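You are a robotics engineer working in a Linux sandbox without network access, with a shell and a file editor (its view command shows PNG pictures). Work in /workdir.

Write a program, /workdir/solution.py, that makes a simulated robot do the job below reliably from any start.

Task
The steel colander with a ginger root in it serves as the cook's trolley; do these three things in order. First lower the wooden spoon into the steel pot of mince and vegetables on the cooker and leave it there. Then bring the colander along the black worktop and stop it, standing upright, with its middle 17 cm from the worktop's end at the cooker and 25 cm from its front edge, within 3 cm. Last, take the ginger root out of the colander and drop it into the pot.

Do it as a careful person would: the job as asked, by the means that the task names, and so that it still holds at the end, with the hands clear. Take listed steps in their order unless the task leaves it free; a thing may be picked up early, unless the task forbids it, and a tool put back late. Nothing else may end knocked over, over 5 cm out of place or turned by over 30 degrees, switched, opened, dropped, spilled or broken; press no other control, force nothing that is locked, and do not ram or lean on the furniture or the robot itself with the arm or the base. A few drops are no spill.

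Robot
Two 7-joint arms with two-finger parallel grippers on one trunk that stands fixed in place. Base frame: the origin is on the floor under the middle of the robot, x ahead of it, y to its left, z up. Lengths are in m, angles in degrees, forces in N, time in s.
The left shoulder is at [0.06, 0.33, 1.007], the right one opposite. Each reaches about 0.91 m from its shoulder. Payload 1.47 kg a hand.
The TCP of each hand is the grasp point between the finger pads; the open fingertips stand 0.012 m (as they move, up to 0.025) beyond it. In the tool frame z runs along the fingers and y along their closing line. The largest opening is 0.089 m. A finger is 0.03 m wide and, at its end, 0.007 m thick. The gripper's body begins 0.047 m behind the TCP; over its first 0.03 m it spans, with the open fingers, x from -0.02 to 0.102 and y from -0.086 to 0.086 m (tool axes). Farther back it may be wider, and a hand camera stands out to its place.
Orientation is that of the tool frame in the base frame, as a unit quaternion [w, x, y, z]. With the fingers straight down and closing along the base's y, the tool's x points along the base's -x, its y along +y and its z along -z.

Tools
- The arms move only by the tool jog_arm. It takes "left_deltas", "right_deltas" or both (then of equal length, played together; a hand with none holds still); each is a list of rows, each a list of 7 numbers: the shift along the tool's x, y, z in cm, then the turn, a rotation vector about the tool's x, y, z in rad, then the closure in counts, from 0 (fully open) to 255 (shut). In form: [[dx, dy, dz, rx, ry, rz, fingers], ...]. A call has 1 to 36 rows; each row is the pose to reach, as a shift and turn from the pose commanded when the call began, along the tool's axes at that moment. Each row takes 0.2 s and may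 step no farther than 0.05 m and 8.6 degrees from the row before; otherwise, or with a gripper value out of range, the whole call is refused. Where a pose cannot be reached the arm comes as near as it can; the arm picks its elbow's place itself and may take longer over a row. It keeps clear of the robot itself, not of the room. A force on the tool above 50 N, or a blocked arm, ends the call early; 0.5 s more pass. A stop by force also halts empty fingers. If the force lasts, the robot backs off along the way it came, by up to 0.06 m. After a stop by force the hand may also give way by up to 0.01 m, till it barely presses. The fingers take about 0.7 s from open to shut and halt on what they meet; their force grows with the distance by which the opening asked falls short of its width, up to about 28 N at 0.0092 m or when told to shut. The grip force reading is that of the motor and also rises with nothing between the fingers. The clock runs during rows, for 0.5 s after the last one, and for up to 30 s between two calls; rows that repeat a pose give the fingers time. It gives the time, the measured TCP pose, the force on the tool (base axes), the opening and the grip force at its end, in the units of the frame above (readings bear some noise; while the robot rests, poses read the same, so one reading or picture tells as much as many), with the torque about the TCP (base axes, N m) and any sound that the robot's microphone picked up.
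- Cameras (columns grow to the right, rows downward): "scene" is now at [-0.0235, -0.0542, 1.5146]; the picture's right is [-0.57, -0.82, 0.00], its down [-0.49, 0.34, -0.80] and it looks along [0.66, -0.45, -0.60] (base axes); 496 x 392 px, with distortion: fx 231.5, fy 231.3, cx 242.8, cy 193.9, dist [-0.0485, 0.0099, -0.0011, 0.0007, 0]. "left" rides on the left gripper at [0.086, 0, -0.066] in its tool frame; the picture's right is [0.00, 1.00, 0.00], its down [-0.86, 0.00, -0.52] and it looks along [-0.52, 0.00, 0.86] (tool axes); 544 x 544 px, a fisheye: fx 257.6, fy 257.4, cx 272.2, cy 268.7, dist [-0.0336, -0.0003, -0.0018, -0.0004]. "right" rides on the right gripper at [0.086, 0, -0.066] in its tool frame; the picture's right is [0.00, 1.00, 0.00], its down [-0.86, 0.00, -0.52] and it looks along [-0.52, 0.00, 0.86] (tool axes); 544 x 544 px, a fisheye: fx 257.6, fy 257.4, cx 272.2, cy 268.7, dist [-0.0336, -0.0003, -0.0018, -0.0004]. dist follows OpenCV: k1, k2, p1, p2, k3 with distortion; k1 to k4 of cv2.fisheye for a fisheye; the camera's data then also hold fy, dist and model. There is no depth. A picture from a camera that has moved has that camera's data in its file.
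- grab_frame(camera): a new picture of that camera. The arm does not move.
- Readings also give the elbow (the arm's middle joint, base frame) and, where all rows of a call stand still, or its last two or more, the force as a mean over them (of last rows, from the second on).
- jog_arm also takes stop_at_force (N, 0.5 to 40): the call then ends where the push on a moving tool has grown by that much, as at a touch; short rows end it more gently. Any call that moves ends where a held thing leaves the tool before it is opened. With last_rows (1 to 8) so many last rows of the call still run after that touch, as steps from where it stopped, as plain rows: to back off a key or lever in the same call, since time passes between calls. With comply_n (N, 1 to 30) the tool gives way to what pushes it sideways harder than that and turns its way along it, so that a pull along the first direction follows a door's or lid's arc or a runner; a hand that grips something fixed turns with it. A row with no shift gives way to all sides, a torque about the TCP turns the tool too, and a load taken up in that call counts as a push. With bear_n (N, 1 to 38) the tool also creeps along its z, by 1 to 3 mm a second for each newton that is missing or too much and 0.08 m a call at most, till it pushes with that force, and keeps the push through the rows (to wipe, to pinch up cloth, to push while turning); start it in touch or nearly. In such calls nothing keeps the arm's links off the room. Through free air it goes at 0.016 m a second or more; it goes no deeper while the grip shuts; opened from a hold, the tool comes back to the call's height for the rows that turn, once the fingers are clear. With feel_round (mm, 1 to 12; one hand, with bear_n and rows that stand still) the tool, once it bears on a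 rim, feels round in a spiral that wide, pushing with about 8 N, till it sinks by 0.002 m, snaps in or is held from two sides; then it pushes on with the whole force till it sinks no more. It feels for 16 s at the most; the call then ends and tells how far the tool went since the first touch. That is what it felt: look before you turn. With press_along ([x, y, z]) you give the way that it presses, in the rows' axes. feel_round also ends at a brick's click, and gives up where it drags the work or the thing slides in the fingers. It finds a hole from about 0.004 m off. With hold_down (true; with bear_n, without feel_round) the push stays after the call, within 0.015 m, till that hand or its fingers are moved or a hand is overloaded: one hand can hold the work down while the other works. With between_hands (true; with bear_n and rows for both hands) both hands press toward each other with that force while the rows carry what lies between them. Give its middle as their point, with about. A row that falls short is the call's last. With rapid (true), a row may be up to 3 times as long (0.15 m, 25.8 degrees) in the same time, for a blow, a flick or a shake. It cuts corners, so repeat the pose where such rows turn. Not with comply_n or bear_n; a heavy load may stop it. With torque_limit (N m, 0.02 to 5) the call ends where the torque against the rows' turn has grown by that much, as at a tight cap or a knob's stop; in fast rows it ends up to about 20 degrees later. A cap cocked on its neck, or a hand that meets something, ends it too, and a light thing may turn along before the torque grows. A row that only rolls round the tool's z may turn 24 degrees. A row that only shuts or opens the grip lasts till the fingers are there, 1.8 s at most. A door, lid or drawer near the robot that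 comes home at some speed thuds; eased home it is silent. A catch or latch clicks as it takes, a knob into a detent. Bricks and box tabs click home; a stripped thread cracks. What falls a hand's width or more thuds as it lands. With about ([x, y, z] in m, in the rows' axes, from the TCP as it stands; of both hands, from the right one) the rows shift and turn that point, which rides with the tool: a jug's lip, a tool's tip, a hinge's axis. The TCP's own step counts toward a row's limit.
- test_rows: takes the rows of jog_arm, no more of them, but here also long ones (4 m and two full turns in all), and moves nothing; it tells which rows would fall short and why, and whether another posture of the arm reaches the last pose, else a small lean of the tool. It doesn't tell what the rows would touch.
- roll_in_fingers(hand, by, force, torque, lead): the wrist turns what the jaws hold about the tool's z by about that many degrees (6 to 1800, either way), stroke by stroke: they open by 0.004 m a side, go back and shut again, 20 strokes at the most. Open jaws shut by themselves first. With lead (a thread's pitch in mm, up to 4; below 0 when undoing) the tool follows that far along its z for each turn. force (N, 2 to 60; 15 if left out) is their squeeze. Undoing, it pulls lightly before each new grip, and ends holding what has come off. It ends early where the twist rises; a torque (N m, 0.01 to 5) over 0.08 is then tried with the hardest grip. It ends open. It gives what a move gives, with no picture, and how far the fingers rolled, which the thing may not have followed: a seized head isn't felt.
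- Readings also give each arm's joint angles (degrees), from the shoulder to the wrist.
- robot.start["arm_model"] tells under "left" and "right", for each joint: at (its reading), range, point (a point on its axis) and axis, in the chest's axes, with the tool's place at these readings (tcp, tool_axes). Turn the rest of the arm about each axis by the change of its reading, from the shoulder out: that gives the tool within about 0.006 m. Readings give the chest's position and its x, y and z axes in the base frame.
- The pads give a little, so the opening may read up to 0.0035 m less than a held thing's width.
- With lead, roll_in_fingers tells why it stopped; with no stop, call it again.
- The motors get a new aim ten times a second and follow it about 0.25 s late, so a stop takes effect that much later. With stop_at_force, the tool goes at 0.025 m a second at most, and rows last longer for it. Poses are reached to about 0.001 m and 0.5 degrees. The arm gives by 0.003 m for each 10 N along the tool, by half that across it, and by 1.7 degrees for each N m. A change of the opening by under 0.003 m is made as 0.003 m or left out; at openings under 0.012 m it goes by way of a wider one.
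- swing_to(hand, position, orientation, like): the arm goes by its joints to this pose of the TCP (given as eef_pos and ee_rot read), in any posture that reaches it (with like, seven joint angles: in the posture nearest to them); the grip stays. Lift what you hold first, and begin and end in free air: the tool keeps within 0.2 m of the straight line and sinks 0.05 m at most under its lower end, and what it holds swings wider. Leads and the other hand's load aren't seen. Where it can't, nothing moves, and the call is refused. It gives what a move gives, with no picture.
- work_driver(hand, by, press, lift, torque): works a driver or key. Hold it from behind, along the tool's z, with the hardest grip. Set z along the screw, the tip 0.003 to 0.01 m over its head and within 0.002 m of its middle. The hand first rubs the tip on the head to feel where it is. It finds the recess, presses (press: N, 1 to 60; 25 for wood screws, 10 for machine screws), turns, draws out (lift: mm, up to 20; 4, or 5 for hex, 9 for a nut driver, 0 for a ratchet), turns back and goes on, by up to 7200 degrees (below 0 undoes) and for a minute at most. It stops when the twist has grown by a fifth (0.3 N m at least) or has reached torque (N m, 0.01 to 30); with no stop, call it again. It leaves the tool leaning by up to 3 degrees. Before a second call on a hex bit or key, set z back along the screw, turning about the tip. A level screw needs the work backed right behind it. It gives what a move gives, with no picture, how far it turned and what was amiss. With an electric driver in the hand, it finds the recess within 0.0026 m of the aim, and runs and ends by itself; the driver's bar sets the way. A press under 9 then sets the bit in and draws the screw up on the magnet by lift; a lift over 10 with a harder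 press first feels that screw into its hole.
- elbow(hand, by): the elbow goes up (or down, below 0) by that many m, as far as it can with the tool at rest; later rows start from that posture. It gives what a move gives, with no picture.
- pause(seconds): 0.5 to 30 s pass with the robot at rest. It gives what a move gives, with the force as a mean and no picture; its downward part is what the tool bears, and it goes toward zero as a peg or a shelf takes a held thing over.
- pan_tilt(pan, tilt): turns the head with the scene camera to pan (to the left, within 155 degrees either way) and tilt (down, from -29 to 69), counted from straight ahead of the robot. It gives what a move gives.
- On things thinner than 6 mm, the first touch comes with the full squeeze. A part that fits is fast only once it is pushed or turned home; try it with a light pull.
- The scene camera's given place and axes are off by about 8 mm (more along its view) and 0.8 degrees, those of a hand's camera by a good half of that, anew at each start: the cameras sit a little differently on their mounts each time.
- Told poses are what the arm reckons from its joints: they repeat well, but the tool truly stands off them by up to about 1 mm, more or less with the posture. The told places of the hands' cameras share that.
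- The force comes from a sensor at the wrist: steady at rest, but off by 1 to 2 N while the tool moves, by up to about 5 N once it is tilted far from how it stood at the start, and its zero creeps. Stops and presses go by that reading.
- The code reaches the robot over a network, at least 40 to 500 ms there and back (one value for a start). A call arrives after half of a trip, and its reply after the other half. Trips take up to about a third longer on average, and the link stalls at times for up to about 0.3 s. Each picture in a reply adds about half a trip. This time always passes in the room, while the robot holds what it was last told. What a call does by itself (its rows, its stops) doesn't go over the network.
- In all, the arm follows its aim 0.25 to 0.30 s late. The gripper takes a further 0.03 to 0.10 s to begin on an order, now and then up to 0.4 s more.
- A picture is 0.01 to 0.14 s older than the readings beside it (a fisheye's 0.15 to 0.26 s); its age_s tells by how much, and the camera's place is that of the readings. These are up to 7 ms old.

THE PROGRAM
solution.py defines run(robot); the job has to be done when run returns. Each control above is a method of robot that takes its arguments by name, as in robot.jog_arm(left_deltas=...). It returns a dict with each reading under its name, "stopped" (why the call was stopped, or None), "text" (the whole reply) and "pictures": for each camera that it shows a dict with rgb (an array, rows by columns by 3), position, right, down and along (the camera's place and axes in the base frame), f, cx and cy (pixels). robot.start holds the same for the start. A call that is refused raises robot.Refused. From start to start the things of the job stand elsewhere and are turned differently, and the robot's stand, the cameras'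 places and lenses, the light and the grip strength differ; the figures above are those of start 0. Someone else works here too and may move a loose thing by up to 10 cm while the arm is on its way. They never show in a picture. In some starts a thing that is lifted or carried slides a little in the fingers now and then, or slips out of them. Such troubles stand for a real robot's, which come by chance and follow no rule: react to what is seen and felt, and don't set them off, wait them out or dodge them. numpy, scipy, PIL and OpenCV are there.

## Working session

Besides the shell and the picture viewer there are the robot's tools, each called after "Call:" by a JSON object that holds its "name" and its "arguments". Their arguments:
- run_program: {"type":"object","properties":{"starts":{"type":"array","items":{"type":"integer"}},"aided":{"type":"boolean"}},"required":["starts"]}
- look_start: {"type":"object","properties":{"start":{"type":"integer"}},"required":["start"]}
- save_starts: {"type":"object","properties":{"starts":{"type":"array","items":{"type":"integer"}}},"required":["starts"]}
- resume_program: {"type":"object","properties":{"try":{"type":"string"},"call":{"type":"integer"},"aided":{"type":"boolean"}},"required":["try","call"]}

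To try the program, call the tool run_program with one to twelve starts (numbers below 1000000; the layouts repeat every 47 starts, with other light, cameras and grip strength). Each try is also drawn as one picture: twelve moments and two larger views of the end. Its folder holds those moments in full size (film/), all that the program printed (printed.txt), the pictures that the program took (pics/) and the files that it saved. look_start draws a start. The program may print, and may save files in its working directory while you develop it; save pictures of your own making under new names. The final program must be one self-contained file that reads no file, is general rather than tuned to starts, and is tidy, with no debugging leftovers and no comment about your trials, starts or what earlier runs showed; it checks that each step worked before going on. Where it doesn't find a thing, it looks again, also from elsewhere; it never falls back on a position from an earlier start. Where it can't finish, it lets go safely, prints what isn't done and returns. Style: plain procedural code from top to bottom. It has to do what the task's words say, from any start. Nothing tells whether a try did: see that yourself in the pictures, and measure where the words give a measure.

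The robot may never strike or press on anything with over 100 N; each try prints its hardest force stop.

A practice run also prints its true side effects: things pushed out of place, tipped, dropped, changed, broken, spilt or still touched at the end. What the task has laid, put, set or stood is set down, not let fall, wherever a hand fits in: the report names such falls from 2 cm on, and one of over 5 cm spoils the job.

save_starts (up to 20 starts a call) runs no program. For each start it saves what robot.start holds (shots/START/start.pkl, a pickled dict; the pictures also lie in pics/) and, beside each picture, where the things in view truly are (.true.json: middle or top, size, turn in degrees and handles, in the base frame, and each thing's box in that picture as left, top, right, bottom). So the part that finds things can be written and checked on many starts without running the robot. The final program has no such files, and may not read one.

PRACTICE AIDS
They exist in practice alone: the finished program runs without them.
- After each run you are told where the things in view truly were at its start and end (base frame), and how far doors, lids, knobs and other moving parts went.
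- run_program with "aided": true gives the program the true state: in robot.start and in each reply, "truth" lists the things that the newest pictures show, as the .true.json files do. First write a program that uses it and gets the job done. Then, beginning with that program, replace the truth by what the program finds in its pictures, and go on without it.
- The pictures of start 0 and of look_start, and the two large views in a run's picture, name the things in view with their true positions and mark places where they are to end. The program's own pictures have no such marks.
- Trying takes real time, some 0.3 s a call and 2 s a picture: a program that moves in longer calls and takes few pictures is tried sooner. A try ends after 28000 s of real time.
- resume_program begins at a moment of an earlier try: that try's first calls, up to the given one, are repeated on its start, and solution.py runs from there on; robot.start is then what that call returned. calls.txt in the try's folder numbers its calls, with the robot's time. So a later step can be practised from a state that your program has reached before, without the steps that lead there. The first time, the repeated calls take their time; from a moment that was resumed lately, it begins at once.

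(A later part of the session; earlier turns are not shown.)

```bash
cd /workdir; ls; ls dev runs; cat dev/build.sh; cat dev/p1.py
```

```text
dev
pics
runs
shots
solution.py
start0
dev:
build.sh
head.py
lib.py
p1.py
p2.py
sheet.py
sol.py
t1.py
t2.py
tab.py
v.png
wrap.py

runs:
002_start1
005_start0
006_start0
007_start0
#!/bin/sh
cd /workdir
if [ "$1" = final ]; then cat dev/p1.py dev/p2.py > solution.py; else cat dev/p1.py dev/p2.py dev/wrap.py > solution.py; fi
cat dev/p1.py dev/p2.py > dev/sol.py
python -c "import ast;ast.parse(open('solution.py').read())"
"""Spoon into the pot, colander along the worktop, ginger out of the colander into the pot.

Every place comes from the hand cameras; only sizes and heights of the kitchen are given.
A pose is [x, y, z, yaw, lean, roll]: yaw is the heading of the hand's camera side, lean
tips the fingers toward that side, and with no lean and no roll they point straight down.
"""
import cv2
import numpy as np
from scipy import ndimage, signal
from scipy.spatial.transform import Rotation

# The kitchen (m)
TOP = 0.92
DEPTH = 0.70
RIM = 1.045
FOOD = 0.955
POT_RADIUS = 0.139
COLANDER_RADIUS = 0.118
COLANDER_FOOT = 0.06
COLANDER_FLOOR = 0.938
COLANDER_WALL = ([0.055, 0.08, 0.097, 0.105, 0.108], [0.938, 0.96, 0.98, 1.0, RIM])
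SPOON_LENGTH = 0.318
SPOON_HALF_WIDTH = ([0, 0.005, 0.015, 0.035, 0.055, 0.08, 0.11, 0.16, 0.318],
                    [0.003, 0.01, 0.017, 0.022, 0.02, 0.013, 0.009, 0.007, 0.007])
SPOON_HALF_THICK = 0.006
GINGER_HEIGHT = 0.028
GOAL_FROM_END = 0.17
GOAL_FROM_FRONT = 0.25

# The robot (m, degrees)
SHOULDER = {'left': np.array([0.06, 0.33, 1.007]), 'right': np.array([0.06, -0.33, 1.007])}
OTHER = {'left': 'right', 'right': 'left'}
OPEN = 0.0888
CAMERA_IN_TOOL = np.array([0.086, 0.0, -0.066])
LOOK_DOWN = 31.0
MAX_STRETCH = 0.644
MAX_TWIST = 140.0
UP = np.array([0.0, 0.0, 1.0])


# ---------------------------------------------------------------- geometry

def wrap(angle):
    return (np.asarray(angle) + 180.0) % 360.0 - 180.0


def heading(angle):
    a = np.radians(angle)
    return np.stack([np.cos(a), np.sin(a), np.zeros_like(a)], -1)


def bearing(vector):
    vector = np.asarray(vector)
    return np.degrees(np.arctan2(vector[..., 1], vector[..., 0]))


def norm(vector):
    return np.linalg.norm(vector, axis=-1)


def at_height(point, z):
    return np.array([point[0], point[1], z])


def ramp(value, low, high):
    return np.clip((value - low) / (high - low), 0.0, 1.0)


def combinations(*choices):
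    return [grid.ravel() for grid in np.meshgrid(*choices, indexing='ij')]


def turned(yaw, lean, roll):
    """Axes whose x has this heading, is raised by lean, and is then rolled about."""
    angles = np.stack(np.broadcast_arrays(yaw, -np.asarray(lean), roll), -1)
    return Rotation.from_euler('ZYX', angles, degrees=True).as_matrix()


def tool_axes(pose):
    return turned(pose[..., 3], pose[..., 4], pose[..., 5]) * [1.0, -1.0, -1.0]


def pose_of(position, axes):
    angles = Rotation.from_matrix(axes * [1.0, -1.0, -1.0]).as_euler('ZYX', degrees=True)
    return np.concatenate([position, angles * [1.0, -1.0, 1.0]], -1)


def shifted(pose, shift):
    return np.concatenate([pose[..., :3] + shift, pose[..., 3:]], -1)


def fingertip(opening):
    """How far the fingertips stand beyond the TCP; they swing forward as they shut."""
    return np.sqrt(0.055 ** 2 - (opening / 2 - 0.009) ** 2) - 0.030


def box_points(x, y, z, step=0.014):
    sides = [np.linspace(a, b, int(np.ceil(abs(b - a) / step)) + 1) for a, b in (x, y, z)]
    points = np.stack(combinations(*sides), -1)
    return points[((points == points.min(0)) | (points == points.max(0))).any(1)]


def finger_points(opening, side):
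    """Outline of one finger with its linkage, in the tool frame."""
    inner, tip = opening / 2, fingertip(opening)
    knee = np.array([0.0, 0.052 + 0.39 * opening, -0.04 - 0.34 * opening])
    link = np.vstack([np.linspace([0.0, inner + 0.012, tip - 0.04], knee, 4),
                      np.linspace(knee, [0.0, 0.052, -0.088], 3)])
    points = np.vstack([box_points((-0.016, 0.016), (inner, inner + 0.007), (tip - 0.01, tip)),
                        box_points((-0.016, 0.016), (inner, inner + 0.013), (tip - 0.045, tip - 0.01)),
                        link + [0.009, 0, 0], link - [0.009, 0, 0]])
    return points * [1, side, 1]


def hand_points(opening):
    """Outline of fingers, body, camera, sensor box and wrist, in the tool frame."""
    return np.vstack([finger_points(opening, 1), finger_points(opening, -1),
                      box_points((-0.025, 0.025), (-0.05, 0.05), (-0.09, -0.047), 0.025),
                      box_points((-0.034, 0.034), (-0.048, 0.048), (-0.16, -0.1), 0.035),
                      box_points((0.07, 0.103), (-0.016, 0.016), (-0.098, -0.06), 0.02),
                      box_points((-0.06, -0.035), (-0.016, 0.016), (-0.12, -0.08), 0.04),
                      box_points((-0.045, 0.045), (-0.045, 0.045), (-0.28, -0.19), 0.045)])


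def stretch(hand, pose):
    """Least distance from the shoulder to the wrist's centre that this pose needs."""
    fingers = tool_axes(pose)[..., 2]
    to_wrist = pose[..., :3] - 0.247 * fingers - SHOULDER[hand]
    along = (to_wrist * fingers).sum(-1)
    return np.hypot(along, np.sqrt(np.maximum(norm(to_wrist) ** 2 - along ** 2, 0.0)) - 0.076)


def twist(hand, pose):
    """Turn of the last joint away from its middle, with the elbow up."""
    return wrap(pose[..., 3] - bearing(pose[..., :3] - SHOULDER[hand]))


def strain(hand, pose):
    """How awkward a pose is for the arm; infinite where it is out of reach."""
    far, turn = stretch(hand, pose), np.abs(twist(hand, pose))
    near = norm((pose[..., :3] - 0.15 * tool_axes(pose)[..., 2] - SHOULDER[hand])[..., :2])
    cost = 2.5 * ramp(far, 0.59, MAX_STRETCH) ** 2 + ramp(turn, 70, MAX_TWIST) ** 2
    cost = cost + 2 * ramp(-near, -0.27, -0.16) ** 2
    return np.where((far > MAX_STRETCH) | (turn > MAX_TWIST) | (near < 0.16), np.inf, cost)


def within_reach(hand, pose):
    """The pose, drawn in toward the shoulder as far as the arm needs."""
    inward = -heading(bearing(pose[:3] - SHOULDER[hand]))
    tries = shifted(np.tile(pose, (120, 1)), np.arange(120)[:, None] * 0.005 * inward)
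    return tries[np.argmax(stretch(hand, tries) <= MAX_STRETCH)]


# ---------------------------------------------------------------- pictures

def project(pic, points):
    """Pixels of base-frame points in a hand camera's fisheye picture."""
    offset = points - pic['position']
    x, y, z = offset @ pic['right'], offset @ pic['down'], offset @ pic['along']
    radius = np.hypot(x, y) + 1e-9
    angle = np.minimum(np.arctan2(radius, z), 1.5)
    scale = angle * np.polyval([*pic['dist'][::-1], 1.0], angle ** 2) / radius
    return np.stack([pic['cx'] + pic['f'] * x * scale, pic['cy'] + pic['fy'] * y * scale], -1)


def sample(pic, layer, points):
    pixels = project(pic, points)
    values = ndimage.map_coordinates(pic[layer], [pixels[..., 1].ravel(), pixels[..., 0].ravel()], order=1)
    return values.reshape(pixels.shape[:-1])


def with_layers(picture, pose, opening):
    """Adds layers to a picture: not hidden by the hand, brightness, tan colour, bare worktop."""
    pic = {key: np.asarray(picture[key], float)
           for key in ('position', 'right', 'down', 'along', 'f', 'fy', 'cx', 'cy', 'dist')}
    rgb = np.asarray(picture['rgb'], np.float32)
    rows, columns = rgb.shape[:2]
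    seen = np.zeros((rows, columns), np.uint8)
    cv2.circle(seen, (columns // 2, rows // 2), columns // 2 - 6, 1, -1)
    lit = rgb[seen > 0]
    bright = lit[lit.max(1) >= np.percentile(lit.max(1), 80)] + 1.0
    bright = bright[bright.min(1) / bright.max(1) >= np.median(bright.min(1) / bright.max(1)) - 0.1]
    white = np.median(bright / bright[:, 1:2], 0) * np.percentile(bright[:, 1], 60)
    body = box_points((-0.022, 0.022), (-0.052, 0.052), (-0.075, -0.049))
    for part in (finger_points(opening, 1), finger_points(opening, -1), body):
        hull = cv2.convexHull(project(pic, pose[:3] + part @ tool_axes(pose).T).astype(np.int32))
        cv2.fillConvexPoly(seen, hull, 0)
        cv2.polylines(seen, [hull], True, 0, 9)
    colour = cv2.GaussianBlur(rgb / white.astype(np.float32), (0, 0), 0.7)
    red, green, blue = colour[..., 0], colour[..., 1], colour[..., 2]
    hue = (green - blue) / np.maximum(red - blue, 0.02)
    smooth = cv2.GaussianBlur(colour, (0, 0), 1.2)
    value, chroma = smooth.max(2), smooth.max(2) - smooth.min(2)
    pic['seen'] = seen.astype(np.float32)
    pic['grey'] = np.log(colour.mean(2) + 0.1)
    pic['tan'] = ramp((red - blue) / (red + 0.12), 0.2, 0.36) * ramp(hue, 0.2, 0.35) * ramp(-hue, -0.9, -0.78)
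    pic['vivid'] = ramp(chroma / (value + 0.08), 0.15, 0.3)
    pic['white'] = ramp(smooth.min(2), 0.65, 0.8)
    pic['bare'] = ((value < 0.5) & (chroma < 0.04 + 0.08 * value)).astype(np.float32)
    return pic


def plane_points(centre, half, step):
    """A level square of points; the first index runs along x, the second along y."""
    offsets = np.arange(-round(half / step), round(half / step) + 1) * step
    x, y = np.meshgrid(offsets, offsets, indexing='ij')
    return centre + np.stack([x, y, np.zeros_like(x)], -1)


# ---------------------------------------------------------------- finding things

def rim_scores(pic, points, radius, step):
    """For each point, how well the picture's edges follow a rim of this radius around it."""
    seen = (ndimage.minimum_filter(sample(pic, 'seen', points), 3) > 0.99).astype(float)
    dx, dy = np.gradient(ndimage.gaussian_filter(sample(pic, 'grey', points), 0.001 / step), step)
    edge = (dx + 1j * dy) ** 2 / (dx ** 2 + dy ** 2 + 25.0 ** 2) * seen
    around = plane_points(np.zeros(3), radius + 0.006, step)
    ring = ramp(-np.abs(norm(around) - radius + 0.004), -0.007, -0.004)
    ring /= ring.sum()
    along = ring * np.exp(-2j * np.radians(bearing(around)))
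    share = signal.fftconvolve(seen, ring, 'same')
    return signal.fftconvolve(edge, along, 'same').real / np.maximum(share, 0.55)


def mean_seen(pic, layer, points):
    seen = sample(pic, 'seen', points)
    return (sample(pic, layer, points) * seen).sum() / (seen.sum() + 1e-6)


def find_vessel(pic, radius, holds_food, near=None):
    """Middle of the rim of the upright pot or colander, and the score of the fit."""
    centre, half = (pic['position'], 0.72) if near is None else (near, 0.3)
    points = plane_points(at_height(centre, RIM), half, 0.003)
    scores = rim_scores(pic, points, radius, 0.003)
    around = heading(np.arange(0.0, 360.0, 5.0))
    best = (None, 0.0)
    for _ in range(6):
        peak = np.unravel_index(scores.argmax(), scores.shape)
        middle, score = points[peak], scores[peak]
        scores[norm(points - middle) < 0.03] = 0
        inside = middle + np.linspace(0.3, 0.85, 12)[:, None, None] * radius * around
        if score < 0.2 or (mean_seen(pic, 'vivid', inside) > 0.6) != holds_food:
            continue
        if mean_seen(pic, 'white', inside[6:]) > (0.15 if holds_food else 0.4):
            continue
        close = plane_points(middle, radius + 0.03, 0.001)
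        fine = rim_scores(pic, close, radius, 0.001) * (norm(close - middle) < 0.012)
        if fine.max() > max(best[1], 0.28 if holds_food else 0.38):
            best = (close[np.unravel_index(fine.argmax(), fine.shape)], fine.max())
    return best


def find_pot(pic, near=None):
    return find_vessel(pic, POT_RADIUS, True, near)


def find_colander(pic, near=None):
    return find_vessel(pic, COLANDER_RADIUS, False, near)


def find_handles(pic, colander):
    """Heading of the line through the colander's two wire handles."""
    angles = np.arange(0.0, 360.0, 3.0)
    out, across = heading(angles)[:, None], heading(angles + 90)[:, None]
    wire = np.array([[0.146, y, 1, 0] for y in np.linspace(-0.02, 0.02, 7)]
                    + [[x, y, 0, 1] for x in (0.124, 0.13, 0.136) for y in (-0.031, 0.031)])
    points = at_height(colander, RIM - 0.004) + wire[:, :1] * out + wire[:, 1:2] * across
    normal = wire[:, 2:3] * out + wire[:, 3:] * across
    grey = np.array([sample(pic, 'grey', points + d * normal) for d in (-0.008, -0.002, 0, 0.002, 0.008)])
    ridge = np.clip(grey[1:4].max(0) - np.maximum(grey[0], grey[4]), 0, 0.5)
    score = (ridge * sample(pic, 'seen', points)).mean(1).reshape(2, -1).sum(0)
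    return angles[score.argmax()]


def spoon_scores(pic, tips, directions, gap):
    """How well spoons with these bowl tips and directions fit the tan parts of the picture."""
    stations = np.linspace(0.008, SPOON_LENGTH - 0.008, 24)
    width = np.interp(stations, *SPOON_HALF_WIDTH)[:, None]
    line = tips[:, None] + stations[:, None] * directions[:, None]
    across = np.cross(line - pic['position'], directions[:, None])
    across /= norm(across)[..., None]
    ends = np.stack([tips, tips + SPOON_LENGTH * directions], 1)
    outward = np.stack([-directions, directions], 1)
    border = np.concatenate([line + width * across, line - width * across, ends, ends], 1)
    normal = np.concatenate([across, -across, outward, outward], 1)
    inner, outer = border - np.minimum(gap, 0.006) * normal, border + gap * normal
    seen = sample(pic, 'seen', inner) * sample(pic, 'seen', outer)
    contrast = (sample(pic, 'tan', inner) - sample(pic, 'tan', outer)) * seen
    return contrast.sum(1) / np.maximum(seen.sum(1), 0.6 * seen.shape[1])


def climb(score, start, steps, rounds=5):
    """Coarse-to-fine search for the values with the highest score."""
    moves = np.stack(combinations(*[[0, -1, 1, -2, 2]] * len(start)), -1) * steps
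    best = np.array(start, float)
    for level in range(rounds):
        scores = score(best + moves * 0.6 ** level, 0.6 ** level)
        best = best + moves[scores.argmax()] * 0.6 ** level
    return best, scores.max()


def find_spoon(pic, level, near=None):
    """The spoon lying on this level: its bowl's tip, the heading to its handle, the score."""
    z, step = level + SPOON_HALF_THICK, 0.004
    centre, half = (pic['position'], 0.6) if near is None else (near, 0.34)
    points = plane_points(at_height(centre, z), half, step)
    tan = (sample(pic, 'tan', points) * sample(pic, 'seen', points)).astype(np.float32)
    around = plane_points(np.zeros(3), SPOON_LENGTH / 2 + 0.02, step)
    rough = []
    for angle in np.arange(0.0, 360.0, 4.0):
        along = around @ heading(angle) + SPOON_LENGTH / 2
        width = np.interp(along, *SPOON_HALF_WIDTH)
        outside = np.maximum(np.abs(around @ heading(angle + 90)) - width,
                             np.abs(along - SPOON_LENGTH / 2) - SPOON_LENGTH / 2)
        body, halo = (outside < 0) / np.sqrt(width), (outside > 0.004) & (outside < 0.016)
        kernel = (body / body.sum() - halo / halo.sum()).astype(np.float32)
        match = cv2.filter2D(tan, -1, kernel, borderType=cv2.BORDER_CONSTANT)
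        peak = np.unravel_index(match.argmax(), match.shape)
        rough.append((match[peak], *points[peak][:2], angle))

    def tips(values):
        middles = np.stack([values[..., 0], values[..., 1], np.full_like(values[..., 0], z)], -1)
        return middles - SPOON_LENGTH / 2 * heading(values[..., 2])

    def score(values, scale):
        return spoon_scores(pic, tips(values), heading(values[:, 2]), 0.002 + 0.004 * scale)

    _, x, y, angle = max(rough)
    fits = [climb(score, [x, y, angle + flip], [0.005, 0.005, 1.5]) for flip in (0, 180)]
    values, best = max(fits, key=lambda fit: fit[1])
    return tips(values), float(wrap(values[2])), best


def find_ginger(pic, level, near, radius):
    """Outline points of the ginger lying on this level within radius of near, or None."""
    step = 0.0015
    points = plane_points(at_height(near, level + GINGER_HEIGHT / 2), radius + 0.07, step)
    seen = sample(pic, 'seen', points) > 0.5
    mask = ndimage.binary_opening((sample(pic, 'tan', points) > 0.5) & seen, iterations=3)
    labels, count = ndimage.label(ndimage.binary_fill_holes(mask))
    best, least = None, 1.0
    for label in range(1, count + 1):
        blob = labels == label
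        shape = points[blob]
        if len(shape) * step ** 2 < 0.001 or norm((shape.mean(0) - near)[:2]) > radius:
            continue
        halo = ndimage.binary_dilation(blob, iterations=6) & ~ndimage.binary_dilation(blob, iterations=3)
        spans = np.ptp(shape @ heading(np.arange(0, 180, 10)).T, axis=0)
        misfit = max(abs(np.log(len(shape) * step ** 2 / 0.0036)) / 0.55, abs(spans.max() - 0.097) / 0.028,
                     abs(spans.min() - 0.06) / 0.028, sample(pic, 'tan', points[halo]).mean() / 0.4,
                     1.0 - seen[halo].mean() + 0.85 * (~seen[halo]).any())
        if misfit < least:
            best, least = shape, misfit
    return best


def edge_scores(pics, inside, outward, distances):
    """For lines at these distances from a point on the worktop: where bare black meets lighter."""
    along = np.arange(-0.55, 0.55, 0.01)[:, None] * heading(outward + 90)
    offsets = np.arange(distances[0] - 0.06, distances[-1] + 0.011, 0.002)
    points = at_height(inside, TOP) + offsets[:, None, None] * heading(outward) + along
    total = np.zeros(len(distances))
    index = np.round((distances - offsets[0]) / 0.002).astype(int)
    for pic in pics:
        seen = (sample(pic, 'seen', points) > 0.99) * (norm(points - pic['position']) < 0.75)
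        grey = sample(pic, 'grey', points)
        bare = ndimage.uniform_filter1d(sample(pic, 'bare', points) * seen, 27, axis=0)
        rise = ramp(grey[index + 2] - grey[index - 2], 0.08, 0.6) * seen[index + 2] * seen[index - 2]
        total += (rise * ramp(bare[index - 16], 0.6, 0.9)).sum(1) * 0.01
    return total


def find_worktop(pics, inside):
    """The worktop's front corner at the cooker and the heading from its front to the wall."""
    distances = np.arange(0.03, 0.7, 0.002)
    fits = []
    for angle in np.arange(-9.0, 9.1, 1.0):
        front = edge_scores(pics, inside, angle + 180, distances)
        end = edge_scores(pics, inside, angle + 90, distances)
        fits.append((front.max() + end.max(), angle, front, end))
    _, angle, front, end = max(fits, key=lambda fit: fit[0])
    if min(front.max(), end.max()) < 0.12:
        return None
    front, end = (np.average(distances, weights=(s > 0.7 * s.max()) * s
                             * (np.abs(distances - distances[s.argmax()]) < 0.012)) for s in (front, end))
    steel_strip = 0.008
    corner = at_height(inside, TOP) + front * heading(angle + 180) + (end + steel_strip) * heading(angle + 90)
    return corner, angle
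```

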